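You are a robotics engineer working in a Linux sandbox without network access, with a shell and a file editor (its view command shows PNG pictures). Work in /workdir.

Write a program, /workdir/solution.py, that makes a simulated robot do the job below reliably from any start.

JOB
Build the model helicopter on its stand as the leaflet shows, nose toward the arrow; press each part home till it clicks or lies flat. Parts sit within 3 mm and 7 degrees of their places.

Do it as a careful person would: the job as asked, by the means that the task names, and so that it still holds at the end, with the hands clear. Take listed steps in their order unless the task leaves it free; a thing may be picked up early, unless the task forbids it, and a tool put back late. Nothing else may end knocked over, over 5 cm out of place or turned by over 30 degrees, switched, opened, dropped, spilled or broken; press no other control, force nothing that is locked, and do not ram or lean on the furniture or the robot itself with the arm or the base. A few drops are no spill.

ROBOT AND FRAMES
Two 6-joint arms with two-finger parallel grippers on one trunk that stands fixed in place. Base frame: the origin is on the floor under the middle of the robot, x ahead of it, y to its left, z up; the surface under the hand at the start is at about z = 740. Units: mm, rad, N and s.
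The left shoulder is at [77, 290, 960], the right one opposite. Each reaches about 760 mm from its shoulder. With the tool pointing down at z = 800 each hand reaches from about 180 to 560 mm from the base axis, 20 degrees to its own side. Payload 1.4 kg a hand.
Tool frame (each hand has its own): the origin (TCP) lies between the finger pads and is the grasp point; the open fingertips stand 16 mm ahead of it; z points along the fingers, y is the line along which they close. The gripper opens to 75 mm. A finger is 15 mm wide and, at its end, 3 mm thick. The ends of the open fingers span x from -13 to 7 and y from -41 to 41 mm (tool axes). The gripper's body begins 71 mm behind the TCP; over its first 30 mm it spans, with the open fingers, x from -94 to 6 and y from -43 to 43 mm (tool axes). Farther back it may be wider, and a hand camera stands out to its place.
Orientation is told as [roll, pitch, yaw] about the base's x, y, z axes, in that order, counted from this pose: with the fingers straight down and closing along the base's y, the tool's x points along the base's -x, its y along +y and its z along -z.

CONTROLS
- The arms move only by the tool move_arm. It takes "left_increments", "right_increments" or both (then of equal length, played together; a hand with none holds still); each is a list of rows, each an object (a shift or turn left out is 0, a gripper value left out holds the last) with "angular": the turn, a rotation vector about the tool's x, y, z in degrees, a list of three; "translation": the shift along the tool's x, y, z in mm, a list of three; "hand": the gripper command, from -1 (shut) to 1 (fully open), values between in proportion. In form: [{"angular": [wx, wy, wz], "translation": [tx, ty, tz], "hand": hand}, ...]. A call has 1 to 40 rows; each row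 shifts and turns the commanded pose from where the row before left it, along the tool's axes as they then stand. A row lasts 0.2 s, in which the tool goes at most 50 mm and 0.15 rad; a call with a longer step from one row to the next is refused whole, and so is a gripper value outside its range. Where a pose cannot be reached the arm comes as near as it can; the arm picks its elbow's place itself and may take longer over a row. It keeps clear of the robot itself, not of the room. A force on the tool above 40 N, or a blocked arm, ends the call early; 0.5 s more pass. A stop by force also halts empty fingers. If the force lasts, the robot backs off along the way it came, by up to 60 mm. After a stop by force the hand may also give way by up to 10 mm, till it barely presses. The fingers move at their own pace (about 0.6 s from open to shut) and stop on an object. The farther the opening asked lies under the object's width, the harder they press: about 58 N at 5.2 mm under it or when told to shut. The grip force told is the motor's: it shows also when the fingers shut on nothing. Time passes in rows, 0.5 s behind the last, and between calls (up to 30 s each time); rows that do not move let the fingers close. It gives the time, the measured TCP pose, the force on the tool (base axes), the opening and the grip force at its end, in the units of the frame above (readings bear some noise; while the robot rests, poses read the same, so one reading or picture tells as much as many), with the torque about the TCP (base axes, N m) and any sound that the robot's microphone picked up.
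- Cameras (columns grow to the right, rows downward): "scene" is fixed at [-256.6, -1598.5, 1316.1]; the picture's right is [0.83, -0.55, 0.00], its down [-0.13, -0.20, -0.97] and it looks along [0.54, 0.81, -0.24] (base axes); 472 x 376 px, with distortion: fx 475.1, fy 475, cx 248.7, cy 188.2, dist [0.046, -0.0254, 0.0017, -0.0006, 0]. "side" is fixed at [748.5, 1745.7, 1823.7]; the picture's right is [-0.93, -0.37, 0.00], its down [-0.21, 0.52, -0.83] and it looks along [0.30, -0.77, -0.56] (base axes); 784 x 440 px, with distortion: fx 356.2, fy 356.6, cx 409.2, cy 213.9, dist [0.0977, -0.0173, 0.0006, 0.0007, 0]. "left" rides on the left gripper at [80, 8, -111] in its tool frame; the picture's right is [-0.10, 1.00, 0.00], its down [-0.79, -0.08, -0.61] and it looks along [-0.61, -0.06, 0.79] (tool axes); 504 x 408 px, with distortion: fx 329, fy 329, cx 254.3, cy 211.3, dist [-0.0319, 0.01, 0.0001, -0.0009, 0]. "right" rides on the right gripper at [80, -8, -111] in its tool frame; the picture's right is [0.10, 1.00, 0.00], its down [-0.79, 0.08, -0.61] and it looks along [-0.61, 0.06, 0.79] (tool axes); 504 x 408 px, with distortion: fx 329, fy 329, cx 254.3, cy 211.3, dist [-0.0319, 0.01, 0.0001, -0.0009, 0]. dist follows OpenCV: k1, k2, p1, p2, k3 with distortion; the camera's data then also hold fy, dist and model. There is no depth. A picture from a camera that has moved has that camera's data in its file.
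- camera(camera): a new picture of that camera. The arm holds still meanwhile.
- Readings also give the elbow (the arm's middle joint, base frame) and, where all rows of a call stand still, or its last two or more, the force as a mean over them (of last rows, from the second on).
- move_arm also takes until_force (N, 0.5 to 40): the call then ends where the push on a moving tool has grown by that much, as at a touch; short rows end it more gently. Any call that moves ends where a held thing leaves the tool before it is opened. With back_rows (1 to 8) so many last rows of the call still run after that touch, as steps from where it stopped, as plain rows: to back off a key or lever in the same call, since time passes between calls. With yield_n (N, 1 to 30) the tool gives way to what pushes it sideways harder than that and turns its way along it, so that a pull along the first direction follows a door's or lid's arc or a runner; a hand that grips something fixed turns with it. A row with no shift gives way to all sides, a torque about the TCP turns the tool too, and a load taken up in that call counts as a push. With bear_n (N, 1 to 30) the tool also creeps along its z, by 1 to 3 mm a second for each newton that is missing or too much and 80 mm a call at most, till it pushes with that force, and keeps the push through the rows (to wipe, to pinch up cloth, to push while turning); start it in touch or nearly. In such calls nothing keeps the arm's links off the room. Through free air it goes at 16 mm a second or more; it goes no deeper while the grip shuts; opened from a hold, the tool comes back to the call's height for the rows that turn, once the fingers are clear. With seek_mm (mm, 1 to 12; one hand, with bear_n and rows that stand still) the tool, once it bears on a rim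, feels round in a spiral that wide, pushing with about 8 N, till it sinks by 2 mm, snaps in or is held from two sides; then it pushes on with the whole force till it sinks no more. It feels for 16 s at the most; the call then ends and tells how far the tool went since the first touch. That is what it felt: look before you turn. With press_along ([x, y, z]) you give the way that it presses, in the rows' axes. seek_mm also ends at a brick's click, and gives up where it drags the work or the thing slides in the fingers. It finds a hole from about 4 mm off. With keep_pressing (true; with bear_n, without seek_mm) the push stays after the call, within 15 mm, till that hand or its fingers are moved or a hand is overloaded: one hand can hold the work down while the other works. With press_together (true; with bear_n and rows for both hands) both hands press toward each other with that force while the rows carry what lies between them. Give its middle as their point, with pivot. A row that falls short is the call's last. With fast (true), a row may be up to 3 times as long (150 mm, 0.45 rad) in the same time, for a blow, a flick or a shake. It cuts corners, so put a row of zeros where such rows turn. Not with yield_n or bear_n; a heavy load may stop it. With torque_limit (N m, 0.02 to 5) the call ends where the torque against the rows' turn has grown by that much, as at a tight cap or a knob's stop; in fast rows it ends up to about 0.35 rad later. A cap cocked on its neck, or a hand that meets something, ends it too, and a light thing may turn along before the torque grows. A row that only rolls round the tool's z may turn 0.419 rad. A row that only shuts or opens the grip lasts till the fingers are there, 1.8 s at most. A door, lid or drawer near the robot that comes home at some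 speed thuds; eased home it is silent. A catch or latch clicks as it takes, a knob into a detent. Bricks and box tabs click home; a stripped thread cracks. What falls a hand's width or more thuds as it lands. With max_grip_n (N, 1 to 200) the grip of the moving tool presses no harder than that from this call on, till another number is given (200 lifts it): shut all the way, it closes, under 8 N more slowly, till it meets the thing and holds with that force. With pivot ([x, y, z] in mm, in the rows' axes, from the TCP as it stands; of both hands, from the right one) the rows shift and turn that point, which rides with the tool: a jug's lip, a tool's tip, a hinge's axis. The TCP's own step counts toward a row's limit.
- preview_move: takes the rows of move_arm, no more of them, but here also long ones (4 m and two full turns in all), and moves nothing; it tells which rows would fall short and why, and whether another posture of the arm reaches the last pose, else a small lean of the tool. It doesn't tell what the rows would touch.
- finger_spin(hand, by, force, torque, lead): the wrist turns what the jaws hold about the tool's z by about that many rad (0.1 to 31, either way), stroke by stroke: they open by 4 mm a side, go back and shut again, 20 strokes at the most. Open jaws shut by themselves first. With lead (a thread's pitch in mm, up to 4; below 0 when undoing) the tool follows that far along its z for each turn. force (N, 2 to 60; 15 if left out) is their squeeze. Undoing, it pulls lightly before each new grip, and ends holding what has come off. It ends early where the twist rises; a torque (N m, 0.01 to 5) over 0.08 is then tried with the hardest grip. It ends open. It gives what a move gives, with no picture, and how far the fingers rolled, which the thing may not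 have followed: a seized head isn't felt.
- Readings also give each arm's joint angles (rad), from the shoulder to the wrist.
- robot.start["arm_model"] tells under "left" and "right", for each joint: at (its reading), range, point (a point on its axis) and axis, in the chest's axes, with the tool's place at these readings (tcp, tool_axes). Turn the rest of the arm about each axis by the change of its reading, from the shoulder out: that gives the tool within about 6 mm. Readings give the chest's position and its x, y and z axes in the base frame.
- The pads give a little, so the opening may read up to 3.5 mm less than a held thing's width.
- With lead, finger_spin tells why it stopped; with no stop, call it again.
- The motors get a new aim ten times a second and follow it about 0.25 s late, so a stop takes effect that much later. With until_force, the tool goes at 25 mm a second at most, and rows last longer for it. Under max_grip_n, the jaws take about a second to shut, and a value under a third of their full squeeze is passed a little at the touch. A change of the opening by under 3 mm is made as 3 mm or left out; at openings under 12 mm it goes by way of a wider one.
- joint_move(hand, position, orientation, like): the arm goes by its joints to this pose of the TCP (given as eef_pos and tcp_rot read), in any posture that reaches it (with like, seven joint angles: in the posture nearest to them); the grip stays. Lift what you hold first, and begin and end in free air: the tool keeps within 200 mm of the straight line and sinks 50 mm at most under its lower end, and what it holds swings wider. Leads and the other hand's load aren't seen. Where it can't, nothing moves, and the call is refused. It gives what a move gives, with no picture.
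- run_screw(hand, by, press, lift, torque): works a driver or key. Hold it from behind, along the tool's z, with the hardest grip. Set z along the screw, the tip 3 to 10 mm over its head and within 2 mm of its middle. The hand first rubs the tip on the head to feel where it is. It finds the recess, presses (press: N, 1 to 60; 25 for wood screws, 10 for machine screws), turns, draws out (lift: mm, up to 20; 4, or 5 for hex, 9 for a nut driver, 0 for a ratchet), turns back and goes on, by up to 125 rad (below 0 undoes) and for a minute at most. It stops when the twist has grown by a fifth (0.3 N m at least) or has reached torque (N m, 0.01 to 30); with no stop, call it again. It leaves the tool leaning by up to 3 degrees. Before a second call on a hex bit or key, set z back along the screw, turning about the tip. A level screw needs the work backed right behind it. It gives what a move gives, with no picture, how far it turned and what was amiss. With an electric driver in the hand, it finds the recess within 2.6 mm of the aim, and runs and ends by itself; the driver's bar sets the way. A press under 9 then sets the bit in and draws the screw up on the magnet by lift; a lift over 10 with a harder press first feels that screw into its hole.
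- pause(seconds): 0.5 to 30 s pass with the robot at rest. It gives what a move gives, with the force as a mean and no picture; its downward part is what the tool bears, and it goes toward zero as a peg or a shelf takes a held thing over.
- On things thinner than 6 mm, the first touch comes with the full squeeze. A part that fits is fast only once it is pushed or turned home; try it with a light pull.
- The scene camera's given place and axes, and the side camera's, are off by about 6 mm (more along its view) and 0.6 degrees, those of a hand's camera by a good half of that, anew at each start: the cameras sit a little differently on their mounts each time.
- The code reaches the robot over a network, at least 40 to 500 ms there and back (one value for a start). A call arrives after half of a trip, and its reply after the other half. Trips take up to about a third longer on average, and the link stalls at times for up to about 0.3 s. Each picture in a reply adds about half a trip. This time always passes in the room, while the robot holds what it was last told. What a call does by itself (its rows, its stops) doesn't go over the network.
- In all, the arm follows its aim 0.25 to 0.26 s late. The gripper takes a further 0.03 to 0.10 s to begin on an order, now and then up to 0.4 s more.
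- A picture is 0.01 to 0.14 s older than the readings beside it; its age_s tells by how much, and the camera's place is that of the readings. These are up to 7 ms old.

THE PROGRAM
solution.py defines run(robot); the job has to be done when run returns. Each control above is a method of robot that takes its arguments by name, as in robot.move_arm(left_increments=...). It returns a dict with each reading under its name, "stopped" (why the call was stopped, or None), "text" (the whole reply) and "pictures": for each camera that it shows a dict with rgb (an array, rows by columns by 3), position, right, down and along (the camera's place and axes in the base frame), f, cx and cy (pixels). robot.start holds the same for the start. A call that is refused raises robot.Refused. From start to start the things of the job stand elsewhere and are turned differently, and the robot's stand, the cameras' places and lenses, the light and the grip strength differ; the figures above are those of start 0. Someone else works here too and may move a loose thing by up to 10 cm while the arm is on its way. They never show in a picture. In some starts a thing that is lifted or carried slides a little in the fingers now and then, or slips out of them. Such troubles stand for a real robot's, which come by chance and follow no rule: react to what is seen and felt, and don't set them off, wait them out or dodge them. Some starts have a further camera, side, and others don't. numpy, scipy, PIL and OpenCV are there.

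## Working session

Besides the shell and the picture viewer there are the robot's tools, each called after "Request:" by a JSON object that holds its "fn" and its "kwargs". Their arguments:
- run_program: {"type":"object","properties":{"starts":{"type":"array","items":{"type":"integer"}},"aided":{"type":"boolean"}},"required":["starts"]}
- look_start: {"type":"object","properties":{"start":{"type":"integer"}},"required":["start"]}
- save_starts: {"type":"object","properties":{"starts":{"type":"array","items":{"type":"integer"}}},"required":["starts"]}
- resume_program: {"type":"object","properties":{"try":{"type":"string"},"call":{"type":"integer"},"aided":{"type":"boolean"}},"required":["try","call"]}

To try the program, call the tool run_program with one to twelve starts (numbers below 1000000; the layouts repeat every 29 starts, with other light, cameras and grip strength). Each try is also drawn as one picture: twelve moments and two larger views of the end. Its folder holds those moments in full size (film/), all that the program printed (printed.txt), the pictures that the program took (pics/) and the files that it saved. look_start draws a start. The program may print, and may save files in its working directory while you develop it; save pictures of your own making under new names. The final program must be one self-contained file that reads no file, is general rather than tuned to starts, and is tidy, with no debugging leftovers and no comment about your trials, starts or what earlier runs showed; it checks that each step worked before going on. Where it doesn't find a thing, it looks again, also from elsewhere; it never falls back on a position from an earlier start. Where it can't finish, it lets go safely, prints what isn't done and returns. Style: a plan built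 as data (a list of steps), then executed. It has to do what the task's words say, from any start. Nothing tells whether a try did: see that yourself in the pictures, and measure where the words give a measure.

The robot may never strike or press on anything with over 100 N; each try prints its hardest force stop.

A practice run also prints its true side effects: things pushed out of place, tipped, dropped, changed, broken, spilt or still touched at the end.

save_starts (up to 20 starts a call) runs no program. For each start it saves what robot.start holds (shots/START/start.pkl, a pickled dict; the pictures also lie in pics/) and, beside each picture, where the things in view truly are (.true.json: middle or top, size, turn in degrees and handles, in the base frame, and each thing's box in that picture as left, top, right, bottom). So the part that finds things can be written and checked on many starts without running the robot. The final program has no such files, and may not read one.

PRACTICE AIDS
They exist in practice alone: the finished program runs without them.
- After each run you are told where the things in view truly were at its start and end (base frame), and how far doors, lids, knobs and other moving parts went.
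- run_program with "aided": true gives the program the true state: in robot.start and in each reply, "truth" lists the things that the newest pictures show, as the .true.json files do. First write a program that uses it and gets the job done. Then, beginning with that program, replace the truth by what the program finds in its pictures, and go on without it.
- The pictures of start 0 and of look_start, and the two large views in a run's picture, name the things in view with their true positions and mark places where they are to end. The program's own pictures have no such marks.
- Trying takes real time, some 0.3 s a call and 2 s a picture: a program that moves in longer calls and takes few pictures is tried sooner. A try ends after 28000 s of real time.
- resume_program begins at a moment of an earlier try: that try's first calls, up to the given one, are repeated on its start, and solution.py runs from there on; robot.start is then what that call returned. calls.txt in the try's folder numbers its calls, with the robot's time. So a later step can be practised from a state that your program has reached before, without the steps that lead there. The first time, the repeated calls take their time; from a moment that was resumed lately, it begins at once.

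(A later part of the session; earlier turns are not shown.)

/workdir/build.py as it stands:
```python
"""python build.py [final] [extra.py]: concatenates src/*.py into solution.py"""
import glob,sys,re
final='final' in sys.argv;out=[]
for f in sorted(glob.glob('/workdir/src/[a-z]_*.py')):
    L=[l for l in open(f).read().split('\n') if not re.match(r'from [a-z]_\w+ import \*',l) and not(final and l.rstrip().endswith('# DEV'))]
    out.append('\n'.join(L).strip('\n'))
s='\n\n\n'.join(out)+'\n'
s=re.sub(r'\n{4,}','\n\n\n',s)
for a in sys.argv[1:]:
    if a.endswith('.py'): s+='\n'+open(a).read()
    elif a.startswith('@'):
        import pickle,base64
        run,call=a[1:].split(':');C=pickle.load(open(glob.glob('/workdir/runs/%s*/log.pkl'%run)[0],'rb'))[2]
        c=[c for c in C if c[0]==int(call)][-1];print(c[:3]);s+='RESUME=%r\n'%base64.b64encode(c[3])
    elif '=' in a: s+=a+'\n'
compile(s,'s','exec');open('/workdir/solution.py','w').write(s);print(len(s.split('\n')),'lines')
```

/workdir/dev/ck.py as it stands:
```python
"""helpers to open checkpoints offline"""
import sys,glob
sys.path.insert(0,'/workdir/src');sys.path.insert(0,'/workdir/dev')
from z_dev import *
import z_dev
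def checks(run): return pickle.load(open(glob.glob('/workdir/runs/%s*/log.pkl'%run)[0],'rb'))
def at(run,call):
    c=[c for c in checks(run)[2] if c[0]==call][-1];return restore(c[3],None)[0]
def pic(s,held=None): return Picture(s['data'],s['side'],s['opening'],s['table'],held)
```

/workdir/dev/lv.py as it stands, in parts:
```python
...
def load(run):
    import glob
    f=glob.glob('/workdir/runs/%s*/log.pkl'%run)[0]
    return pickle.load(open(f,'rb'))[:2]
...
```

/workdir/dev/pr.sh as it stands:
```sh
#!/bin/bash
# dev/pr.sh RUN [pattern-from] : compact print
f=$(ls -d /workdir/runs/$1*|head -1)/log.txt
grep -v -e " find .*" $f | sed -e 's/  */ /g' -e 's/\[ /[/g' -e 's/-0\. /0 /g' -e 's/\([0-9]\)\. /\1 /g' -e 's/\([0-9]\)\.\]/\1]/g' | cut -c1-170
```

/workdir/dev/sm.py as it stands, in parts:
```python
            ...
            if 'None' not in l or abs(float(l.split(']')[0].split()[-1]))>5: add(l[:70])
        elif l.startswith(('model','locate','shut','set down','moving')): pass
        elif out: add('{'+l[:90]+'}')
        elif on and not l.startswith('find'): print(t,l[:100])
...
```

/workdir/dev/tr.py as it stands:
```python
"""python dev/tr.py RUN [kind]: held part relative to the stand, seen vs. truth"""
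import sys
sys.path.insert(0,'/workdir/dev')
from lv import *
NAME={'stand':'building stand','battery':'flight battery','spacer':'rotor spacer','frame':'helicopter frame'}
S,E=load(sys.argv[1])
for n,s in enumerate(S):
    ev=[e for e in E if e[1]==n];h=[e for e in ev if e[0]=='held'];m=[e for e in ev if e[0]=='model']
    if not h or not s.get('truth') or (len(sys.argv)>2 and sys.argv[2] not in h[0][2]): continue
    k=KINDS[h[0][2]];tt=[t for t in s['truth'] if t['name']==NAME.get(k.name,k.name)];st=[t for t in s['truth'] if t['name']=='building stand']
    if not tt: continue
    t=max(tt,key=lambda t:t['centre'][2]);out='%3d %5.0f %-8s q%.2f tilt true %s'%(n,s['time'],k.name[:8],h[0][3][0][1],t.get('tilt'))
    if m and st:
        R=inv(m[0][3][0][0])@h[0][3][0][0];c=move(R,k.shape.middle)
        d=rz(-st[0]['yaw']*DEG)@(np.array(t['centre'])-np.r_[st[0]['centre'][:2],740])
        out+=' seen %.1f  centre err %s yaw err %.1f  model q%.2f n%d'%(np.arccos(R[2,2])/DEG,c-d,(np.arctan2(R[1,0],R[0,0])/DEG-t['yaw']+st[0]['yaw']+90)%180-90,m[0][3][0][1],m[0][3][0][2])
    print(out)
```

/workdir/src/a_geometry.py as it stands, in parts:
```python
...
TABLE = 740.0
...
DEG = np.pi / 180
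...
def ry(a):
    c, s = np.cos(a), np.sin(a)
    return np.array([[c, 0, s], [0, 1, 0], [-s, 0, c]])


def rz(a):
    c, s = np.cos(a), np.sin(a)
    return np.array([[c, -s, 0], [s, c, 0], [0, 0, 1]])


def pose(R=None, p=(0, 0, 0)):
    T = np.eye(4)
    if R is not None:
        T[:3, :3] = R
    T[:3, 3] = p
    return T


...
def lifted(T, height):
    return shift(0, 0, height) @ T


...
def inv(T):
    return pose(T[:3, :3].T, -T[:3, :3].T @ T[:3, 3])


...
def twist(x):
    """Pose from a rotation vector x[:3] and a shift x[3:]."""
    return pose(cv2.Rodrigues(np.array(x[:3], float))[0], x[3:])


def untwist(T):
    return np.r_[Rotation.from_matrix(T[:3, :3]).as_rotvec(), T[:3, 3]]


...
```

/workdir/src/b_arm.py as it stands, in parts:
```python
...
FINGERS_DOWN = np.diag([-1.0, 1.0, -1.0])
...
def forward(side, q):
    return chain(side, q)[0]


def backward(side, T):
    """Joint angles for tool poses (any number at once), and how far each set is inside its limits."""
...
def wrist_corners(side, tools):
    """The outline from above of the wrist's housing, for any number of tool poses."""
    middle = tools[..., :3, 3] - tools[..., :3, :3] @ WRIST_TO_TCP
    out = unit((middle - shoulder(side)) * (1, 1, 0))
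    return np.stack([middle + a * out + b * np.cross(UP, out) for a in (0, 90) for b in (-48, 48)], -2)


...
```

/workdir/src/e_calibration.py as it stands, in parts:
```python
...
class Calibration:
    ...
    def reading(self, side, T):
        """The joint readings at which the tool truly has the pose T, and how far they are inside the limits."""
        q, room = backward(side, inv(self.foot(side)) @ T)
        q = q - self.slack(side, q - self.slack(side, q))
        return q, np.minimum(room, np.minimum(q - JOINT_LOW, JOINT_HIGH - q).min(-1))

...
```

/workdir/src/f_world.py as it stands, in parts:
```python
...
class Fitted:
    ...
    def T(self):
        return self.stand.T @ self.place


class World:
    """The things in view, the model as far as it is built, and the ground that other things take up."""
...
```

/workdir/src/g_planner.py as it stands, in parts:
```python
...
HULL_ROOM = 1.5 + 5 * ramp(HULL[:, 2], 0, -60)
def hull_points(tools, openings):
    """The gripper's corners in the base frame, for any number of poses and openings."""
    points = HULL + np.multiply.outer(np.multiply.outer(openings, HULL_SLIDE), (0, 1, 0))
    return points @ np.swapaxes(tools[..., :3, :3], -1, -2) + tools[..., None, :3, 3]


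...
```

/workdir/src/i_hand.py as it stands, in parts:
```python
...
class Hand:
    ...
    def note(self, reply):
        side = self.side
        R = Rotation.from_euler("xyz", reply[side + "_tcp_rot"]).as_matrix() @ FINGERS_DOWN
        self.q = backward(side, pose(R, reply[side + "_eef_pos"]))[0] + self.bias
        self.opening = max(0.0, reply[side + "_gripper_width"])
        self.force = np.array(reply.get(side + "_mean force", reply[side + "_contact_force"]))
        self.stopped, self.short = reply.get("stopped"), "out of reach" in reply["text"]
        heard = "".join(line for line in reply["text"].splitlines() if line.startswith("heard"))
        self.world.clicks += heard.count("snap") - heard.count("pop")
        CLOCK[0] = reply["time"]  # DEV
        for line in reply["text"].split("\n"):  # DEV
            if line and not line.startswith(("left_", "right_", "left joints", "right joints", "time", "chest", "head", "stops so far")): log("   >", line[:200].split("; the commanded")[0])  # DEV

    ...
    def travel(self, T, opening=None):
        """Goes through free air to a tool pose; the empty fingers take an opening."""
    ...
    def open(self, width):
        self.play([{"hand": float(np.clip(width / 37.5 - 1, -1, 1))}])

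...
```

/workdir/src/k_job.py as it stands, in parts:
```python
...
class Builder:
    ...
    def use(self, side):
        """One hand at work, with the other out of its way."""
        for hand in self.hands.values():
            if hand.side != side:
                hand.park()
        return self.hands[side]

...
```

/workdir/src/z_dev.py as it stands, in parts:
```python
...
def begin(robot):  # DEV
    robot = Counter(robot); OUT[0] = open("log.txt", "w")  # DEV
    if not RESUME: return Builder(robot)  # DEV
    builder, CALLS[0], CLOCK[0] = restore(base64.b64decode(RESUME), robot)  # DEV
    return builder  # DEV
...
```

```bash
cd /workdir; for s in 8 16 14; do python dev/sm.py 025_start$s; done
```

```text
##### 025_start8
154/61 flybar r+29w15 r+29w15 r-14w15 r-14w15: q0.71
216/74 flybar r+29w14 r-14w15 r-14w15:
238/87 landing gear l+14w29 l+14w29: q0.61
278/99 landing gear l+14w29: |6 L8 {low [0 0.2 0.1] [0.2 1 1.5] h 2.39 F [-2.2 1.6 3.4]} s2 SNAP P13 h0.7 R[-0.1 -0.2 0 -0.7 0.1 1.3] q 0.69 0.74
333/129 frame l+14w13 l+14w13: q0.61
369/143 frame l+14w12: |2 SNAP P18 h0.1 R[0.8 -0.3 0.5 -0.1 0.4 0.2] q 0.57 0.68
403/164 motor r+40w18 r-50w18: q0.64
435/176 motor r-49w17: {stand moved} |11 L1 {low [0 1 -0.1] [-0.3 0 2.5] h 3.26 F [-2.5 -1.2 3]} {low [0 0.8 -0] [-1.3 1 -0.2] h 1.51 F [-0.6 1.5 6.9]} s2 SNAP P13 h2.0 R[0 0.1 0 0.2 0.2 -0.7] q 0.66 0.85
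478/198 motor r+45w18 r+45w18 l+45w18 l-45w18: {missed [0.6 -0.4 2.6] 0.0 [1.8 0.4 -0.1]} {not there} {find None None} {find motor 0.50 0.19 0.20 0.48 0.48 0.10 0.10 0.03 0.05 0.08 0.03 0.06 [682.6 -34.3 749.1]}
540/215 motor: {TROUBLE no way was found to bring the motor to its place}
540/228 motor: {TROUBLE no way was found to bring the motor to its place}
540/228 motor: {TROUBLE no way was found to bring the motor to its place}
##### 025_start16
144/62 flybar l+35w15 l+35w15 l+10w15 l+10w15: q0.82
197/75 flybar l+35w14 l+10w15 l+10w15:
219/88 landing gear l+0w29 l+0w29: q0.76
242/99 landing gear l+0w29: |3 SNAP P13 h0.3 R[-0.2 0 -0.1 -0.4 0 1.1] q 0.73 0.80
272/118 frame l+0w32 l+0w32: q0.73
295/129 frame l+0w31: |2 SNAP P18 h0.3 R[-0.1 -0.2 -0.1 -0.3 0 0.6] q 0.72 0.75
329/150 motor l+35s-18w18 l-54w18: {> left hand out of reach, approached as far as the arm can: row 25 (row 25: the arm would } {> left hand out of reach, approached as far as the arm can: row 3 (row 3: the arm would me} {> left hand out of reach, approached as far as the arm can: row 3 (row 3: the arm would me} {TROUBLE the left hand cannot reach its goal}
342/153 motor l+35s-18w18 l-54w18: {> left hand out of reach, approached as far as the arm can: row 3 (row 3: the arm would me} {> left hand out of reach, approached as far as the arm can: row 3 (row 3: the arm would me} {> left hand out of reach, approached as far as the arm can: row 3 (row 3: the arm would me} {TROUBLE the left hand cannot reach its goal}
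350/156 motor l+35s-18w18 l-54w18: {> left hand out of reach, approached as far as the arm can: row 3 (row 3: the arm would me} {> left hand out of reach, approached as far as the arm can: row 3 (row 3: the arm would me} {> left hand out of reach, approached as far as the arm can: row 3 (row 3: the arm would me} {TROUBLE the left hand cannot reach its goal}
##### 025_start14
107 route cost 3.62
145/65 landing gear l+0w29 l+0w29: {not there} {find landing gear 0.69 0.50 0.15 0.16 0.12 0.15 0.09 0.05 0.09 [417.2 233 739.9]}
181/68 landing gear l+0w29 l+0w29: q0.78
197/80 landing gear l+0w29: |3 SNAP P18 h0.7 R[-0.2 0 -0.2 -0.4 0 0.9] q 0.80 0.81
227/100 frame l+25w13 l+25w13: q0.81
250/115 frame l+24w12: |2 SNAP P18 h0.6 R[0.4 -0.2 0.1 -0.4 0.1 0.5] q 0.80 0.82
283/136 motor r+45w18 r-45w18: {route cost 2.79} q0.76
316/148 motor r-44w17: |11 L6 {low [-0.5 0.9 0.5] [0.2 0.1 3.2] h 3.78 F [-0.5 -1.9 2.3]} s2 SNAP P13 h2.1 R[-0.2 -0.3 0 -0.2 0.3 -1.7] q 0.78 0.85
365/175 motor r+40w18 r-50w18: q0.78
387/187 motor r-50w17: |12 L1 {low [0.3 0.6 -0.2] [1 -0.4 3.3] h 4.06 F [-0.7 -0.9 3]} {low [0.5 0.7 -0.3] [0.6 -2.1 0.8] h 2.47 F [1.6 0.4 6.8]} s2 SNAP P18 h2.2 R[-0.3 -1.1 0 0.3 0.6 -1.7] q 0.78 0.84
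434/217 receiver r+10w21 r+10w21: q0.76
452/228 receiver r+9w21: |5 L13 {low [0.2 0.1 0.3] [1.3 -1.2 0.3] h 1.08 F [-0.7 -0.5 3]} s1 SNAP P13 h-0.1 R[-0.3 -1.6 0.1 -0.8 -0.3 2.1] q 0.80 0.87
514/263 battery l+0w23 l+0w23: {route cost 3.05} q0.94
546/276 battery l+0w23: |7 L9 {low [0.1 0.1 -0.2] [-0.6 0.4 1.2] h 2.41 F [0.6 -0.3 4.7]} s3 P8 h1.9 R[-0.8 0.2 -0.2 -0.4 0.4 1.8] q 0.75 0.96
593/305 main shaft r+49w5 r-54w5: {route cost 1.67} {not there} {find main shaft 0.03 0.08 0.02 0.02 0.04 0.03 0.02 0.04 0.02 0.02 0.03 [454.5 -300.6 770.3} {find main shaft 0.45 0.08 0.18 0.09 0.08 0.16 0.00 0.12 0.16 0.15 0.18 0.08 0.10 0.08 [510}
636/309 main shaft r+50w5 r-54w5: q0.73
662/332 main shaft r-55w5: SLID(0.54 0.65 92 [-0.1 -1.1 0.1 -1.4 0.1 3.4]) |17 {low [0 0 0.1] [0.4 0 3.1] h 3.75 F [-1.6 -2.4 2.5]} s2 SNAP P18 h2.4 R[0.3 0.3 0 -0.5 0.2 -0.3] q 0.76 0.61
721/375 canopy r-14w46 r-14w46: q0.7
744/387 canopy r-14w46: |13 {low [0.4 -0.4 0.2] [0.5 1.6 5.4] h 5.92 F [-0.5 -0.2 2.2]} s5 L2 {low [0 -1 -0.1] [1.5 0.3 0.6] h 1.73 F [-1.2 -1.1 4.7]} s2 {> right hand out of reach, approached as far as the arm can: row 3 (row 3: the arm would m} {> right hand out of reach, approached as far as the arm can: row 1 (row 1: the arm would m} {> right hand out of reach, approached as far as the arm can: row 1 (row 1: the 
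793/418 canopy r-14w46: |12 {low [0.3 -0.8 -0.2] [4.1 2.9 5.2] h 5.94 F [-0.9 -0.7 3.1]} s6 L1 {low [-0.1 -0.8 -0.2] [2.3 -1 1.1] h 2.15 F [-2 0.1 4.3]} s2 {> right hand out of reach, approached as far as the arm can: row 2 (row 2: the arm would m} {> right hand out of reach, approached as far as the arm can: row 1 (row 1: the arm would m} {> right hand out of reach, approached as far as the arm can: row 1 (row 1: th
842/452 canopy r-14w46: |11 {low [0.1 -0.6 -0.4] [1.3 0.1 1.3] h 2.25 F [-1.1 -0.5 3.8]} s1 {> right hand out of reach, approached as far as the arm can: row 2 (row 2: the arm would m} {> right hand out of reach, approached as far as the arm can: row 1 (row 1: the arm would m} {> right hand out of reach, approached as far as the arm can: row 1 (row 1: the arm would m} {> right hand out of reach, approached as far as 
886/484 canopy r-13w46 r+14w46 r+14w46:
915/501 canopy r+14w46 r+14w46: q0.76
937/512 canopy r+14w45: {stand moved} |11 {low [0.1 -0.1 -0] [0.2 0.9 1.8] h 2.84 F [0.2 -0.4 4.1]} s3 SNAP P18 h0.6 R[-0.6 -0.8 -0.1 0.2 -0.2 0.5] q 0.81 0.82
980/538 tail boom r-54/t-54w5 r+36/t35w5 l+14w15 l+14w15: q0.69
1005/551 tail boom r+35/t34w4 l+14w15 l+14w15:
1028/566 tail boom l+14w15 l+14w15: {route cost 4.67} q0.74
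1058/579 tail boom l+15w15: |8 L1 {low [-0.1 -0.1 0.3] [1.3 -0.2 0.5] h 1.38 F [0.6 0 3.5]} s1 SNAP P18 h-0.2 R[0.4 0.6 0 -1.9 0.4 2.1] q 0.81 0.83
1095/600 swashplate r+10w24 r+10w24: {route cost 3.02} q0.91
1126/613 swashplate r+9w23: |60 {low [-0.2 -0.4 -0.1] [0.4 0.2 0.2] h 1.03 F [0.6 0.8 3.4]} s1 P8 h0.9 R[0.8 -0.9 0 -0.1 0.1 -0.3] q 0.71 0.89
1184/655 lower rotor r+40w17 r+40w17 r+10w17 r+10w17: q0.83
1211/670 lower rotor r+39w16 r+10w17 r+10w17:
1241/687 lower rotor r+10w17 r+10w17: q0.8
1259/698 lower rotor r+9w17: SLID(0.69 0.82 165 [-1.1 -2.2 0.5 0.3 -0.3 0.4]) |58 L2 {low [0.1 -0.3 -0.4] [0 -1.2 1.7] h 2.62 F [1.1 0.6 3.9]} s2 P8 h2.6 R[0.4 0.3 -0.3 -1.7 0.3 2.2] q 0.77 0.80
1313/736 spacer r+10w14 r+10w14: q0.53
1337/748 spacer r+9w13: |36 {low [0 -0.1 0] [-0.3 0.3 0.4] h 1.24 F [1.9 1.8 3.4]} s1 P8 h0.7 R[0.6 -0.6 0 -0.6 0.2 0.1] q 0.74 0.81 {find upper rotor 0.22 0.26 0.25 0.16 0.19 0.08 0.06 0.14 0.14 0.10 0.18 0.19 0.11 0.07 [65}
1398/772 upper rotor SW:r+35/t34 r+29w17 r+29w17: {wide 0.58 0.8} {swung [-0.8 0.4 0.7] None} {find upper rotor 0.08 0.07 0.08 0.07 0.11 0.08 [617.6 -389.1 740]} {find upper rotor 0.57 0.54 0.49 0.25 0.15 0.13 0.09 0.29 0.25 0.18 0.15 0.24 0.09 0.18 [65}
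1461/797 upper rotor r+29w17 r+29w17: q0.75
1486/823 upper rotor r+29w17: |12 {low [0.1 -0.1 0] [-0.3 0.7 0.9] h 1.86 F [0.6 1.2 3.8]} s2 P8 h1.2 R[-0.5 0.2 0.3 -1.5 -0.4 1.5] q 0.75 0.76
1519/845 flybar r+14w15 r+14w15: q0.76
1546/857 flybar r+15w14: |2 {low [0.2 -0.1 0] [-0.7 -0.1 1.6] h 2.41 F [1.2 1.3 3.4]} s2 SNAP P18 h0.4 R[1.2 -0.3 -0.3 -0.2 0 0.5] q 0.70 0.85
```

```bash
cd /workdir; sed -i "s/'set down','moving')/'set down','moving','low')/; s/add('{'+l\[:90\]+'}')/(add('{'+l[:90]+'}') if not out[-1].endswith(l[:90]+'}') else 0)/" dev/sm.py
sed -i 's/log("   >", line\[:200\].split("; the commanded")\[0\])/log("   >", line.replace("out of reach, approached as far as the arm can", "OOR")[:200].split("; the commanded")[0])/' src/i_hand.py
grep -h "out of reach" runs/025*/log.txt | cut -c8-260 | sed 's/row [0-9]*/row N/g; s/[0-9]\+/N/g' | sort | uniq -c; python dev/sm.py 025_start12 | cut -c1-300 | tail -62
```

```text
      9   > left hand out of reach, approached as far as the arm can: row N (row N: the arm would meet the robot's body; short by N.N mm and N.N rad)
     13   > right hand out of reach, approached as far as the arm can: row N (row N: the arm would meet the robot's body; short by N.N mm and N.N rad)
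1297/563 main shaft l-59w4: |18 s0 SNAP P23 h-1.9 R[0.1 -0.9 0 0.5 -0.1 -0.3] q 0.64 0.64
1354/593 canopy l+0w46 l+0w46: q0.48 {> stopped in row 5 (left hand): the held thing left the tool} {DROPPED} {find canopy 0.70 0.11 0.09 0.10 0.10 0.10 0.17 0.07 0.12 0.12 0.08 0.07 0.07 0.05 [457.6 3}
1407/604 canopy l+0w46 l+0w46: q0.47
1436/628 canopy l+0w46: |13 s2 SNAP P18 h0.6 R[0.5 -1.1 -0.3 1.4 0.9 1] q 0.51 0.60
1477/653 tail boom r-14w15 r-14w15 l+19w15 l+19w15: {wide 0.5 0.87} q0.84
1512/665 tail boom r-15w15 l+19w15 l+19w15:
1538/681 tail boom l+19w15 l+19w15: {not there} {find tail boom 0.66 0.29 0.13 0.09 0.09 0.15 0.08 0.07 [313.3 -77.1 748.8]}
1558/684 tail boom l+41/t-34w5 l+56/t55w5 l+19w15 l+19w15: q0.59
1590/699 tail boom l+59/t58w4 l+19w15 l+19w15:
1618/714 tail boom l+19w15 l+19w15: q0.71
1642/725 tail boom l+20w15: {stand moved} |8 L11 s2 SNAP P18 h0.2 R[-0.8 0.3 -0.3 -1 -0.5 1] q 0.56 0.73
1717/759 swashplate l+14w24 l+14w24: q0.81
1746/770 swashplate l+14w22: |62 s1 P8 h0.6 R[0.1 0.5 0 0.3 0.7 -0.6] q 0.63 0.88
1807/809 lower rotor SW:l+29/t-29 l+40w17 l+40w17 l+14w17 l+14w17: {swung [0.3 -0.9 2.1] None} {find lower rotor 0.14 0.05 0.03 [562.5 339.3 740]} {find lower rotor 0.51 0.26 0.26 0.20 0.27 0.22 0.12 0.28 0.25 0.19 0.16 0.23 0.18 0.12 [65}
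1879/826 lower rotor l+29w17 l+29w17: q0.7
1907/849 lower rotor l+29w16 l+14w17 l+14w17:
1932/863 lower rotor l+14w17 l+14w17: q0.79
1953/875 lower rotor l+14w16: |50 s2 P8 h1.3 R[-0.8 0.3 0.8 -1.2 -0.1 1.3] q 0.59 0.77
2014/913 spacer l+14w14 l+14w14: q0.48
2038/924 spacer l+14w13: |36 s2 P8 h0.7 R[0.8 0.6 0 0.1 0.4 0] q 0.63 0.66
2089/955 upper rotor l-10w17 l-10w17: q0.67
2112/966 upper rotor l-10w16: |17 s2 P8 h2.1 R[-1.3 1.9 0.3 -1.7 -0.3 2.8] q 0.58 0.73 {find flybar 0.48 0.06 0.06 0.10 0.07 0.10 0.07 0.48 0.35 0.32 0.30 0.28 0.05 0.08 [345.6 4}
2180/988 flybar l+14w15 l+14w15: q0.52
2209/1011 flybar l+15w14: |8 L14
2266/1038 flybar l+15w14: |9 L2 s-0 P28 h-3.1
2312/1063 flybar l+14w14: |6 L2 P23 h-3.4
2358/1088 flybar l+15w14 l-19w15 l-19w15: SLID(0.36 0.45 135 [0.5 -5.6 0.8 0.9 0 0.4])
2370/1092 flybar l+20w14 l-19w15 l-19w15: SLID(0.43 0.56 133 [0 -3.4 1.5 2.9 0.1 -3.7])
2394/1108 flybar l-19w15 l-19w15: q0.73
2419/1121 flybar l-20w14: SLID(0.59 0.71 168 [0.9 5.1 1 -0.7 0 -0.1]) |10 L14
2478/1148 flybar l-25w14: |10 L7 P23 h-2.3
2530/1173 flybar l-25w14: |9 L5
2558/1188 flybar l-25w14 l-35w15 l-35w15:
2583/1204 flybar l-35w15 l-35w15: q0.73
2600/1214 flybar l-34w14: |9 L14
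2653/1242 flybar l-35w14: |9 L14
2706/1270 flybar l-35w14: |9 L5
2740/1290 flybar l-35w14 l-10w15 l-10w15: SLID(0.62 0.72 161 [0.8 3.5 1.4 1.1 0 -2.6])
2766/1306 flybar l-10w15 l-10w15: q0.63
2786/1318 flybar l-10w14: |9 L14
2843/1346 flybar l-10w14: |9 L14
2900/1374 flybar l-10w14: |9 L4
2933/1393 flybar l-10w14 l-19w15 l-19w15:
2958/1407 flybar l-19w15 l-19w15: q0.75
2980/1420 flybar l-20w14: |10 L14
3036/1448 flybar l-20w14: |10 L14
3091/1475 flybar l-20w14: |9 L7
3130/1497 flybar l-20w14 l+14w15 l+14w15:
3159/1513 flybar l+14w15 l+14w15: q0.35
3178/1523 flybar l+15w14: SLID(0.43 0.56 166 [1.8 1.7 -0.9 -2.5 -0.2 -2.9]) |-3 s-3 P23 h-42.8
3217/1539 flybar l+13w14 l+14w15 l+14w15:
3244/1553 flybar l+14w15 l+14w15: q0.56
3261/1564 flybar l+15w14: |8 L14
3316/1589 flybar l+15w14: |8 L9 P23 h-3.1
3374/1617 flybar l+15w14: SLID(0.41 0.49 147 [-0.1 -3.7 -3.5 1 -0.1 -3.5]) |4 s4 {> stopped in row 8 (left hand): the force on the tool passed its limit at 52 N (the readin} P32 h-6.6
3419/1642 flybar l+18w14 l-40w15 l-40w15:
3448/1658 flybar l-29w15 l-29w15: q0.64
3477/1670 flybar l-30w14: |10 L14
3534/1697 flybar l-30w14: SLID(0.61 0.7 162 [0.2 5.1 0.7 -0.2 0 -0.6]) |10 L14
3591/1725 flybar l-35w14: |10 L5
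3621/1742 flybar l-35w14 l-4w15 l-4w15:
3645/1756 flybar l-4w15 l-4w15: q0.6
```

```bash
cd /workdir; python dev/tr.py 025_start12 flybar | head -20;  dev/pr.sh 025_start12 | awk '$1>=2180 && $1<=2312' | grep -v " leg" | cut -c1-150; python dev/lv.py 025_start12 list | awk '$2>=2150 && $2<=2290' | head -20
```

```text
174  2223 flybar   q0.54 tilt true 179 seen 0.2  centre err [-4.7 -2.1 -1.6] yaw err 2.5  model q0.61 n774
176  2271 flybar   q0.50 tilt true 180 seen 0.5  centre err [-4.5 -3.2 -1.6] yaw err 2.1  model q0.60 n794
178  2317 flybar   q0.47 tilt true 169 seen 0.4  centre err [-4.3 -2.6 -3.1] yaw err -1.6  model q0.57 n806
180  2370 flybar   q0.45 tilt true 170
182  2377 flybar   q0.56 tilt true 175
187  2430 flybar   q0.71 tilt true 180 seen 5.0  centre err [-0.9 -0.5 -0.2] yaw err 1.4  model q0.56 n677
189  2483 flybar   q0.69 tilt true 175 seen 0.7  centre err [-0.4 -0.5  0.2] yaw err 1.5  model q0.54 n656
191  2535 flybar   q0.71 tilt true 175 seen 0.6  centre err [-0.3 -0.2 -2.1] yaw err 1.7  model q0.49 n638
193  2566 flybar   q0.51 tilt true 175
198  2608 flybar   q0.71 tilt true 180 seen 0.2  centre err [-0.5  0.1 -0.9] yaw err 1.4  model q0.56 n549
200  2659 flybar   q0.67 tilt true 180 seen 0.2  centre err [ 0.1  0.2 -0.1] yaw err 1.1  model q0.56 n542
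202  2712 flybar   q0.71 tilt true 180 seen 0.1  centre err [ 0.5  0.  -0.8] yaw err 1.2  model q0.56 n537
204  2749 flybar   q0.72 tilt true 180
209  2796 flybar   q0.68 tilt true 180 seen 0.2  centre err [-0.  -0.4 -0.8] yaw err 0.7  model q0.57 n688
211  2849 flybar   q0.69 tilt true 180 seen 0.0  centre err [-0.6 -0.1 -0.6] yaw err 0.5  model q0.57 n688
213  2906 flybar   q0.71 tilt true 180 seen 0.0  centre err [ 0.1 -0.6 -0.7] yaw err 0.9  model q0.59 n696
215  2944 flybar   q0.62 tilt true 179
220  2992 flybar   q0.66 tilt true 180 seen 0.3  centre err [-0.8 -0.5 -0.6] yaw err 1.9  model q0.61 n729
222  3042 flybar   q0.69 tilt true 180 seen 0.3  centre err [-0.5 -0.2 -1. ] yaw err 1.8  model q0.59 n705
224  3097 flybar   q0.69 tilt true 179 seen 0.6  centre err [-0.1  0.1 -0.3] yaw err 1.9  model q0.59 n726
 2180 == flybar l+14w15 l+14w15
 2205 down [0 -0.6 -0.5] None [0.1 -0.1 0.5]
 2206 shut [0.6 -0.7 0.2] width 14.6 15.3 [-0.2 0 0.1]
 2206 grip [0.1 -0.1 0.8 -1.3 0.7 0.3] q 0.52 143 [np.float64(0.52), np.float64(0.51)]
 2209 CHECK 1011
 2209 == flybar l+15w14
 2223 held q 0.54 0.58 141 [-2.2 2.1 -1 1.8 0.3 -3.1]
 2223 model [0 0 0.2 0.5 -0.8 -0.1] q 0.61 774
 2223 locate main shaft [-0.2 0.1 0 -0.1 -0.2 0.1] q 0.58 99
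 2232 land [0.4 0 -0.1] [0.6 -0.1 7.8] h 8.41 F [3.2 -1 2.3]
 2266 CHECK 1038
 2266 == flybar l+15w14
 2271 held q 0.5 0.56 140 [0.2 -0.6 0.1 0.5 0 -2.1]
 2271 model [0 0 0.2 0.8 -0.8 -0.1] q 0.6 794
 2271 locate main shaft [0.3 0.1 0.1 -0.1 -0.1 0.2] q 0.57 97
 2280 land [0.4 0.2 0.2] [0.7 -0.5 8.2] h 8.84 F [3.2 -1.2 2.5]
 2289 low [1.1 -0.3 0.1] [4.9 -3.4 -1.1] h -0.04 F [2.7 -0.9 4.3]
 2289 slide [1.1 -0.3 0.1] [4.9 -3.4 -1.1] h -0.04 F [2.7 -0.9 4.3]
 2293 press 8 [0.7 -0.3 0.2] [5 -3.4 -2.4] h -0.57 F [-0.4 0.2 7.4]
 2296 press 13 [0.8 -0.4 0 ] [5 -2.7 -3.6] h -0.85 F [-1.9 0.2 11.1]
 2298 press 18 [0.6 -0.3 -0.1] [3.5 -4.4 -6 ] h -1.48 F [-1.3 0.3 18.2]
 2301 press 23 [-0.1 -0.2 0 ] [1.7 -3.7 -9.1] h -3.34 F [0.7 -0.2 23.2]
 2303 press 28 [-0.6 -0.1 -0.2] [1 -3.9 -14.6] h -8.09 F [-0.9 0.1 25.9]
 2309 relaxed [0.7 -0.8 0.1] [5.3 -5.9 -3.1] h -3.15 F [-2.1 0.7 -0.4]
 2312 CHECK 1063
 2312 == flybar l+14w14
165 2158 l measure:flybar:0.65
166 2163 l measure:flybar:0.74
167 2167 l 
168 2172 l 
169 2176 l 
170 2180 l 
171 2194 l measure:flybar:0.58
172 2206 l grip:flybar:0.52
173 2219 l 
174 2223 l held:flybar:0.54 model:model13:0.61 locate:main shaft:0.58
175 2268 l 
176 2271 l held:flybar:0.50 model:model13:0.60 locate:main shaft:0.57
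```

```bash
cd /workdir; python dev/sm.py 025_start12 | cut -c1-330 | head -32; cat > dev/th.py <<'EOF'
"""python dev/th.py RUN name: the truth's history of a thing"""
import sys
sys.path.insert(0,'/workdir/dev')
from lv import *
S,E=load(sys.argv[1]);last={}
for n,s in enumerate(S):
    tt=[t for t in s.get('truth') or [] if sys.argv[2] in t['name']]
    o=[(tuple(int(x) for x in t['centre']),int(t['yaw']),t.get('tilt')) for t in tt]
    if o and o!=last: print(n,'%.0f'%s['time'],*o);last=o
EOF
python dev/th.py 025_start12 flybar | head -12; python dev/th.py 025_start14 battery; python dev/th.py 025_start8 motor | tail -5
```

```text
##### 025_start12
153/62 flybar SW:r+19/t19 l+40w15 l+40w15 l-14w15 l-14w15: {swung [-6.6 6.4 1.5] None} {find flybar 0.07 0.04 0.02 [634 30.8 740]}
220/76 landing gear l+0w29 l+0w29: q0.75
258/88 landing gear l+0w29: |6 L7 s2 SNAP P18 h0.4 R[0.1 -0.2 -0.2 -0.3 0 1.2] q 0.66 0.75
315/119 upper rotor SW:l-45/t43 r+45w20 r+45w20 l-10w17 l-10w17: {swung [-3.4 1 -1.3] None} {find upper rotor 0.57 0.33 0.19 0.25 0.16 0.17 0.13 [655.7 -99.6 740]}
356/132 upper rotor l+45w20 l+45w20 l-10w17 l-10w17: q0.51
394/145 upper rotor l+45w19 l-10w17 l-10w17:
423/161 frame l-14w13 l-14w13: q0.63
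456/172 frame l-15w12: |2 SNAP P18 h-1.0 R[-0.4 -0.1 -0.2 -0.1 -0.1 0.4] q 0.59 0.64
490/191 motor r-40w18 r+50w18 l+0w18 l+0w18: q0.68
538/215 motor r+49w17 l+0w18 l+0w18:
563/229 motor l+0w18 l+0w18: q0.54
604/243 motor l+0w17: |3 s2 SNAP P13 h0.5 R[-0.2 -1.4 0 -0.2 -0.7 -0.1] q 0.53 0.58
639/264 motor r+0w18 r+0w18 l+45w18 l-45w18: q0.78
680/280 motor r+0w17 l+45w18 l-45w18:
701/294 motor l+45w18 l-45w18: q0.61
738/307 motor l-45w17: SLID(0.66 0.84 104 [-1.7 -5.6 -0.9 -0.3 0.1 -1.2]) |4 s1 SNAP P13 h0.3 R[0.9 0.1 0 -0.3 0.3 -1.2] q 0.58 0.81
786/332 receiver r+0w21 r+0w21 l+14w21 l+14w21: q0.82
823/346 receiver r+0w21 l+14w21 l+14w21:
851/362 receiver l+14w21 l+14w21: q0.61
891/378 receiver l+14w21: SLID(0.61 0.7 71 [0 -1.8 -0.2 0.7 0.1 -0.2]) |4 L14
950/407 receiver l+16w21: |5 L5 s1 SNAP P13 h-1.2 {> stopped in row 3 (left hand): the held thing left the tool} R[0.9 -0.6 0.2 -1.4 0.2 1.6] q 0.56 0.80
995/433 battery l+45w23 l+45w23 l+0w23 l+0w23: q0.68
1023/445 battery l+44w23 l+0w23 l+0w23:
1056/462 battery l+0w23 l+0w23: q0.88
1086/473 battery l+0w23: |5 L5 s0 P8 h-0.0 R[0.6 0.6 -0.9 -1.5 0.6 1.9] q 0.55 0.92
1133/498 main shaft l-14w13 l-14w13 l+45w5 l-59w5: {not there} {find main shaft 0.39 0.07 0.20 0.07 0.04 0.07 [365.7 124.2 770.3]}
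1145/500 main shaft l-14w13 l-14w13 l+45w5 l-59w5: {missed [0 -0.4 -0.4] 4.7 [-0.1 0.1 0.4]} {not there} {find main shaft 0.37 0.12 0.04 0.04 0.17 0.07 0.06 0.06 0.05 0.05 [361 135.9 770.3]}
1173/515 main shaft l+0w5 l+0w5 l+45w5 l-59w5: {not there} {find main shaft 0.31 0.10 0.04 0.03 0.07 0.09 0.06 0.05 [361.6 135.4 770.3]}
1183/517 main shaft l+0w5 l+0w5 l+45w5 l-59w5: {not there} {find main shaft 0.30 0.09 0.04 0.09 0.06 0.04 0.08 0.05 0.04 [361.7 135.3 770.3]}
1191/519 main shaft l+0w5 l+0w5 l+45w5 l-59w5: {not there} {find main shaft 0.29 0.05 0.27 0.10 0.03 0.05 0.04 0.11 0.10 [361.5 135.5 770.3]}
1200/521 main shaft l+0w5 l+0w5 l+45w5 l-59w5: {not there} {find main shaft 0.29 0.10 0.06 0.05 0.04 0.10 0.08 0.04 0.06 [362.4 135.8 770.3]}
0 12 ((620, 40, 749), -105, 0)
32 356 ((574, 17, 749), -120, 0)
35 404 ((347, 51, 749), 146, 180)
37 423 ((349, 49, 749), 146, 180)
172 2206 ((349, 48, 749), 146, 180)
173 2219 ((523, 162, 945), 90, 179)
174 2223 ((528, 136, 922), 87, 179)
175 2268 ((525, 162, 949), 91, 179)
176 2271 ((528, 137, 923), 88, 180)
177 2315 ((525, 162, 953), 93, 169)
178 2317 ((530, 137, 924), 90, 169)
179 2367 ((344, 289, 804), -173, 170)
0 12 ((512, 164, 749), -40, 0)
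51 544 ((513, 164, 749), -40, 0)
52 554 ((300, 28, 844), -7, 0)
53 556 ((319, 30, 811), -4, 0)
54 593 ((322, 33, 797), -4, 0)
71 797 ((321, 32, 800), -3, 14)
73 846 ((312, -78, 749), -3, 0)
40 433 ((651, -85, 749), 68, 90) ((546, -377, 750), -137, 90)
41 444 ((651, -85, 749), 68, 90) ((482, -6, 858), 146, 1)
42 446 ((651, -85, 749), 68, 90) ((477, 22, 826), 149, 1)
43 478 ((651, -85, 749), 68, 90) ((474, 19, 806), 148, 0)
45 506 ((696, -10, 750), -24, 90) ((474, 19, 806), 148, 0)
```

```bash
cd /workdir; grep -c DROPPED runs/02[2-5]*/log.txt | grep -v ":0"; for s in 0 3 4 7; do python dev/sm.py 025_start$s | sed 's/ R\[[^]]*\] q [0-9.]* [0-9.]*//' | grep -v -E ": q0\.[0-9]+$|:$|(P8|P13|P18) h[-0-9.]+$" | cut -c1-260; done; python dev/th.py 025_start12 "main shaft" | head
```

```text
runs/023_start3/log.txt:1
runs/025_start12/log.txt:1
runs/025_start4/log.txt:1
runs/025_start7/log.txt:1
##### 025_start0
761/393 tail boom r+10w15: SLID(0.62 0.81 165 [-0.9 -3.8 0.2 -2.3 0.3 2.9])
768/397 tail boom r+13w15: |12 L14
813/421 tail boom r+14w15: |11 L9
849/441 tail boom r+14w15: |11 L4
##### 025_start3
380/191 motor l+40s18w18 l-50w18: {not there} {find motor 0.07 0.08 0.08 0.01 0.03 0.01 0.01 [311.4 -162.6 749.1]} {find motor 0.09 0.09 0.05 0.06 0.10 0.05 0.11 0.05 0.06 0.07 0.03 [676.7 258.5 749.1]} {find motor 0.47 0.52 0.09 0.10 0.19 0.31 0.16 0.10 0.05 
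483/236 motor r+24w17 l+45w18 l-45w18: SLID(0.81 0.89 110 [0 -3.2 0.4 -1.1 0 2.5])
725/367 main shaft r+4w4 l+50w5 l-54w5: {not there} {find main shaft 0.36 0.06 0.07 0.09 0.07 0.12 0.09 0.05 [357.6 -274.9 770.3]}
925/474 tail boom r+54/t54w4 l+10w15 l+10w15: {> right hand out of reach, approached as far as the arm can: row 2 (row 2: the arm would m}
962/493 tail boom l+10w15 l+10w15: {wide None 0.88} q0.78
##### 025_start4
764/513 main shaft r-65w5: {> stopped in row 5 (right hand): the held thing left the tool} {DROPPED} {find main shaft 0.57 0.10 0.09 0.11 0.12 0.06 0.11 0.11 0.08 0.06 0.11 0.08 0.08 0.06 [516}
978/674 tail boom r-44/t-44w5 r+45/t45w5 r+10w15 r+10w15: {not there} {find tail boom 0.61 0.12 0.11 0.10 0.10 0.12 0.15 0.10 [474.9 -192 748.8]}
##### 025_start7
450/237 motor r-44w17: SLID(0.67 0.86 114 [2 -6.2 0.7 1.5 0 -3.1])
463/242 motor r-38w17: |3 s1 SNAP P23 h-2.0
625/341 battery l+14w23: {> stopped in row 11 (left hand): the held thing left the tool} {DROPPED} {find battery 0.82 0.82 0.82 0.61 0.17 0.29 0.49 0.70 0.49 0.24 0.16 0.16 0.47 [514.3 346 7}
0 12 ((393, 79, 756), -2, 105)
35 404 ((387, 77, 756), -21, 105)
87 1168 ((382, 89, 756), -22, 104)
88 1173 ((382, 89, 756), -22, 105)
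94 1234 ((381, 89, 756), -23, 105)
95 1243 ((295, 259, 809), -73, 104)
96 1246 ((303, 246, 776), -75, 105)
97 1260 ((303, 247, 756), -74, 105)
100 1305 ((522, 165, 916), 78, 1)
101 1308 ((524, 143, 884), 76, 1)
```

```bash
cd /workdir; python dev/lv.py 025_start8 list | sed -n '44,50p'; python dev/lv.py 025_start8 44-47; cp v/a.png v/b.png; python dev/lv.py 025_start12 list | awk '$2>=1135 && $2<=1300' | cut -c1-100 | head -30
```

```text
43 478 r model:model3:0.66 locate:motor:0.85
44 491 r measure:motor:0.77
45 506 r 
46 511 r measure:motor:0.01
47 519 r 
48 524 r 
49 527 r measure:motor:0.76
85 1145 l measure:main shaft:0.26 measure:main shaft:0.46
86 1154 l measure:main shaft:0.47
87 1168 l 
88 1173 l measure:main shaft:0.14 measure:main shaft:0.45
89 1183 l measure:main shaft:0.36 measure:main shaft:0.35
90 1191 l measure:main shaft:0.35 measure:main shaft:0.36
91 1200 l measure:main shaft:0.32 measure:main shaft:0.32
92 1208 l measure:main shaft:0.34 measure:main shaft:0.36
93 1217 l measure:main shaft:0.41
94 1234 l grip:main shaft:0.38
95 1243 l 
96 1246 l held:main shaft:0.33
97 1260 l measure:main shaft:0.46
98 1282 l measure:main shaft:0.49
99 1295 l grip:main shaft:0.57
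```

View /workdir/v/b.png

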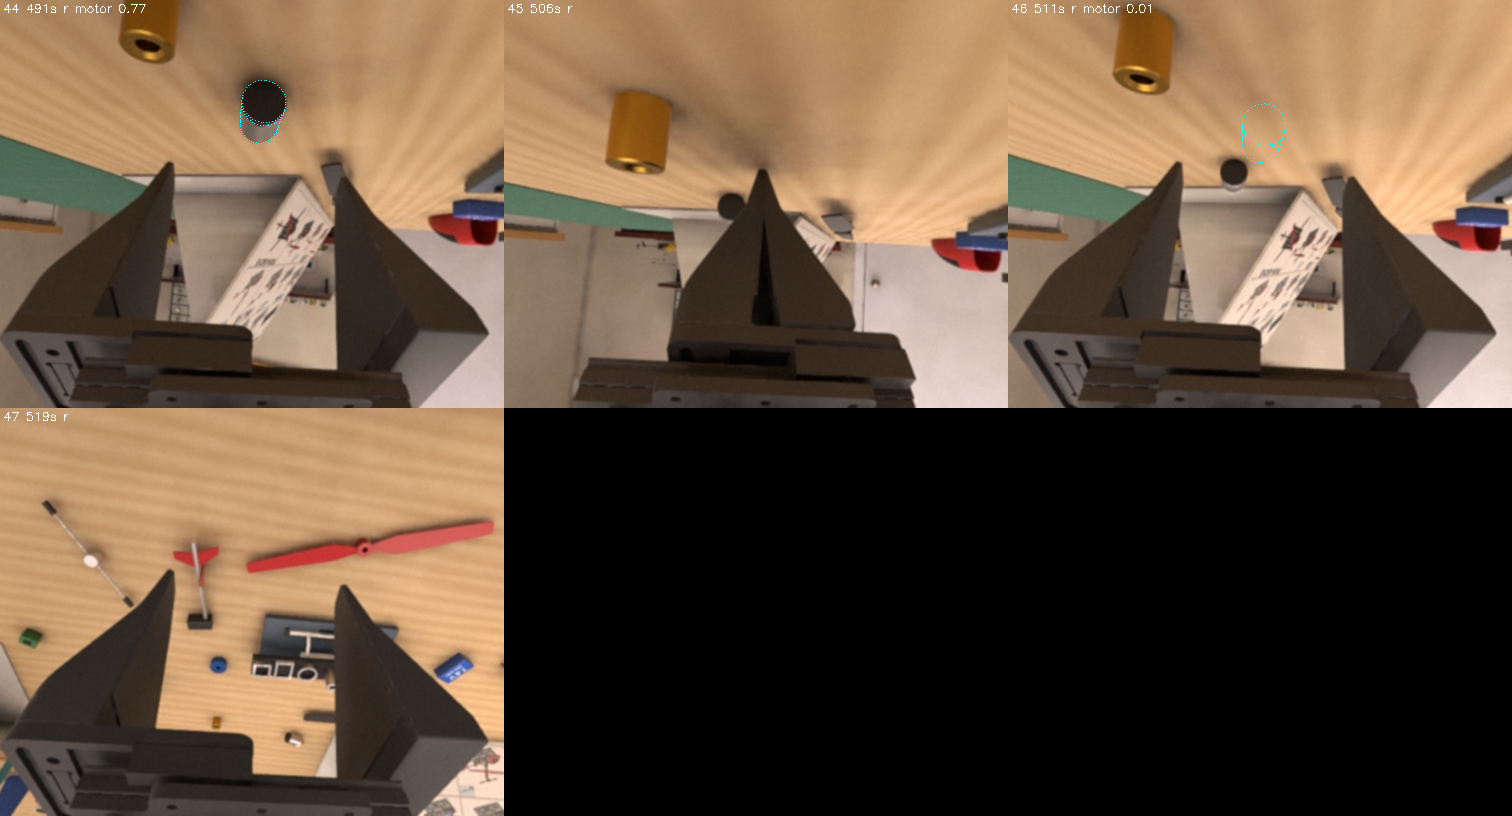

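```bash
cd /workdir; cat > /tmp/r.py <<'EOF'
import sys
sys.path.insert(0,'dev')
from ck import *
w=World()
def far(lean,roll,aside,op,h):
    R=rz(aside*DEG)@ry(-lean*DEG)@rz(roll*DEG)@FINGERS_DOWN
    xs=np.arange(560,860,2.);T=np.array([pose(R,np.array([x,-300,TABLE+h])-16*R[:,2]) for x in xs])
    ok=(w.cal.reading('right',T)[1]>0.03)&(w.cal.reading('right',lifted(T,30))[1]>0.03);P=hull_points(T[0],op)
    return (xs[ok].max() if ok.any() else 0),(P[:,2]-TABLE-HULL_ROOM).min()
for lean,roll in [(0,0),(30,0),(45,0),(50,0),(45,40),(55,40),(45,90),(55,90),(60,90),(45,110),(55,110),(60,110),(65,110)]:
    print(lean,roll,far(lean,roll,0,0.,5))
# body contacts
for run,call,t in (('025_start16',153,'left'),('025_start14',418,'right')):
    b=at(run,call);h=b.hands[t]
    if run.endswith('14'):
        s=[s for s in checks(run)[0] if 790<s['time']<800][-1];q=pic(s).q;T=lifted(forward(t,q),-30)
    else: T=forward(t,h.q)
    P=hull_points(T,40.);k=P[:,0].argsort()[:5];print(run,T[:3,3],T[:3,2]*10,T[:3,0]*10,'\n',P[k],'\n',wrist_corners(t,T))
EOF
python /tmp/r.py; grep -n "meet the robot" runs/025_start3/log.txt runs/025_start14/log.txt | head -4 | cut -c1-250; dev/pr.sh 025_start14 | awk '$1>=770 && $1<=793' | cut -c1-120
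```

```text
0 0 (0, np.float64(3.5))
30 0 (np.float64(676.0), np.float64(0.8500000000000227))
45 0 (np.float64(738.0), np.float64(-0.24766594028869804))
50 0 (np.float64(758.0), np.float64(-2.405266644842982))
45 40 (np.float64(746.0), np.float64(-0.645805803094504))
55 40 (np.float64(778.0), np.float64(-12.722745901207418))
45 90 (np.float64(768.0), np.float64(1.5165654787716676))
55 90 (np.float64(794.0), np.float64(1.2022785157694216))
60 90 (np.float64(802.0), np.float64(1.0707987423846816))
45 110 (np.float64(778.0), np.float64(0.6805283603943053))
55 110 (np.float64(800.0), np.float64(-12.573301908625695))
60 110 (np.float64(808.0), np.float64(-22.4635201369681))
65 110 (np.float64(812.0), np.float64(-32.194193318948464))
025_start16 [227.9 -92.4 826.4] [ 1.7 -5.9 -7.9] [-3.   7.3 -6.1] 
 [[ 144.8   49.6 1044.2]
 [ 146.4   46.7  852.3]
 [ 152.    37.5  894.4]
 [ 153.8   -1.1  963.7]
 [ 154.2   24.6  846.4]] 
 [[ 169.   -47.7  984.9]
 [ 256.    -7.2  984.9]
 [ 207.  -129.3  984.9]
 [ 294.   -88.8  984.9]]
025_start14 [299.3  54.  813.7] [ 2.2  0.6 -9.7] [ 9.8 -0.1  2.2] 
 [[ 157.1   78.7 1060.5]
 [ 157.6   -1.2 1055.8]
 [ 169.1   89.3  966.3]
 [ 169.6   -0.5  961. ]
 [ 177.9   84.3  967.9]] 
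 [[263.6  24.3 966.1]
 [176.5  64.8 966.1]
 [301.5 105.9 966.1]
 [214.4 146.4 966.1]]
runs/025_start3/log.txt:223:  962    > right hand out of reach, approached as far as the arm can: row 2 (row 2: the arm would meet the robot's body; short by 7.0 mm and 0.0 rad)
runs/025_start14/log.txt:230:  781    > right hand out of reach, approached as far as the arm can: row 3 (row 3: the arm would meet the robot's body; short by 5.0 mm and 0.017 rad)
runs/025_start14/log.txt:232:  782    > right hand out of reach, approached as far as the arm can: row 1 (row 1: the arm would meet the robot's body; short by 5.0 mm and 0.017 rad)
runs/025_start14/log.txt:234:  783    > right hand out of reach, approached as far as the arm can: row 1 (row 1: the arm would meet the robot's body; short by 5.0 mm and 0.017 rad)
 770 leg [0 -0.3 0.1] [1.9 -2.7 3.2] h 3.29 F [0.1 1.4 0.2] [1.4 -2 ] drag 0.8 push 2.1
 771 leg [-0.1 0.1 0.1] [-0.8 0.8 1.2] h 1.57 F [0.6 -1.3 1.4] [-0.6 2.4] drag 0.7 push 3.03
 773 low [0 -1 -0.1] [1.5 0.3 0.6] h 1.73 F [-1.2 -1.1 4.7]
 773 slide [0 -1 -0.1] [1.5 0.3 0.6] h 1.73 F [-1.2 -1.1 4.7]
 778 press 8 [-0.2 -0.5 -0.1] [-0.2 -1.2 -1.3] h 0.97 F [-0.3 0.2 9.2]
 780 press 13 [-0.3 -0.5 0 ] [-2.1 -1.2 -2.4] h 0.89 F [-0.3 0.4 13.1]
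 781 > right hand out of reach, approached as far as the arm can: row 3 (row 3: the arm would meet the robot's body; sho
 781 press 18 [-0.4 -0.4 -0.1] [-2.2 -1.6 -2.8] h 0.63 F [-0.7 0.5 13.9]
 782 > right hand out of reach, approached as far as the arm can: row 1 (row 1: the arm would meet the robot's body; sho
 782 press 23 [-0.4 -0.4 -0.1] [-2.2 -1.6 -2.8] h 0.46 F [-0.2 0.4 13.2]
 783 > right hand out of reach, approached as far as the arm can: row 1 (row 1: the arm would meet the robot's body; sho
 783 press 28 [-0.4 -0.4 -0.1] [-2.2 -1.6 -2.8] h 0.71 F [-0.2 0.8 14.2]
 783 > right hand out of reach, approached as far as the arm can: row 1 (row 1: the arm would meet the robot's body; sho
 783 press 32 [-0.4 -0.4 -0.1] [-2.2 -1.6 -2.8] h 0.66 F [0.2 0 14 ]
 787 relaxed [-0.4 -0.4 -0.1] [-2.3 -1.6 -2.8] h 0.62 F [-0.4 0.2 13.8]
 793 CHECK 418
 793 == canopy r-14w46
```

```bash
cd /workdir; cat > /tmp/x1.py <<'EOF'
def run(robot):
    b=begin(robot);h=b.use('right');rng=np.random.default_rng(1);out=[]
    h.travel(pose(FINGERS_DOWN,(400,-100,930)),75)
    S=forward('right',h.q)
    n=0
    while n<150:
        lean=rng.uniform(-50,50);head=rng.uniform(-30,90);roll=rng.uniform(-110,110)
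        R=rz(head*DEG)@ry(-lean*DEG)@rz(roll*DEG)@FINGERS_DOWN
        y=rng.uniform(-420,200);z=rng.uniform(755,900)
        A,B=pose(R,(420,y,z)),pose(R,(100,y,z))
        Ts=np.array([pose(R,(x,y,z)) for x in np.arange(420,115,-8.)])
        room=backward('right',Ts)[1]
        if room[:14].min()<0.05: continue
        n+=1
        if not all(backward('right',S@twist(untwist(inv(S)@A)*s))[1]>0.02 for s in np.linspace(0,1,12)): continue
        k=np.argmax(np.r_[room,-1]<0.03);Ts=Ts[:k]
        rows=[];last=S
        for T in Ts:
            st=untwist(inv(last)@T);rows.append({"angular":(st[:3]/DEG).tolist(),"translation":st[3:].tolist()});last=T
        r=robot.preview_move(right_increments=rows)
        out.append((Ts,r['text']))
    pickle.dump(out,open('prev.pkl','wb'));print(len(out));print([o[1][:300] for o in out[:6]])
EOF
python build.py /tmp/x1.py
```

```text
2168 lines
```

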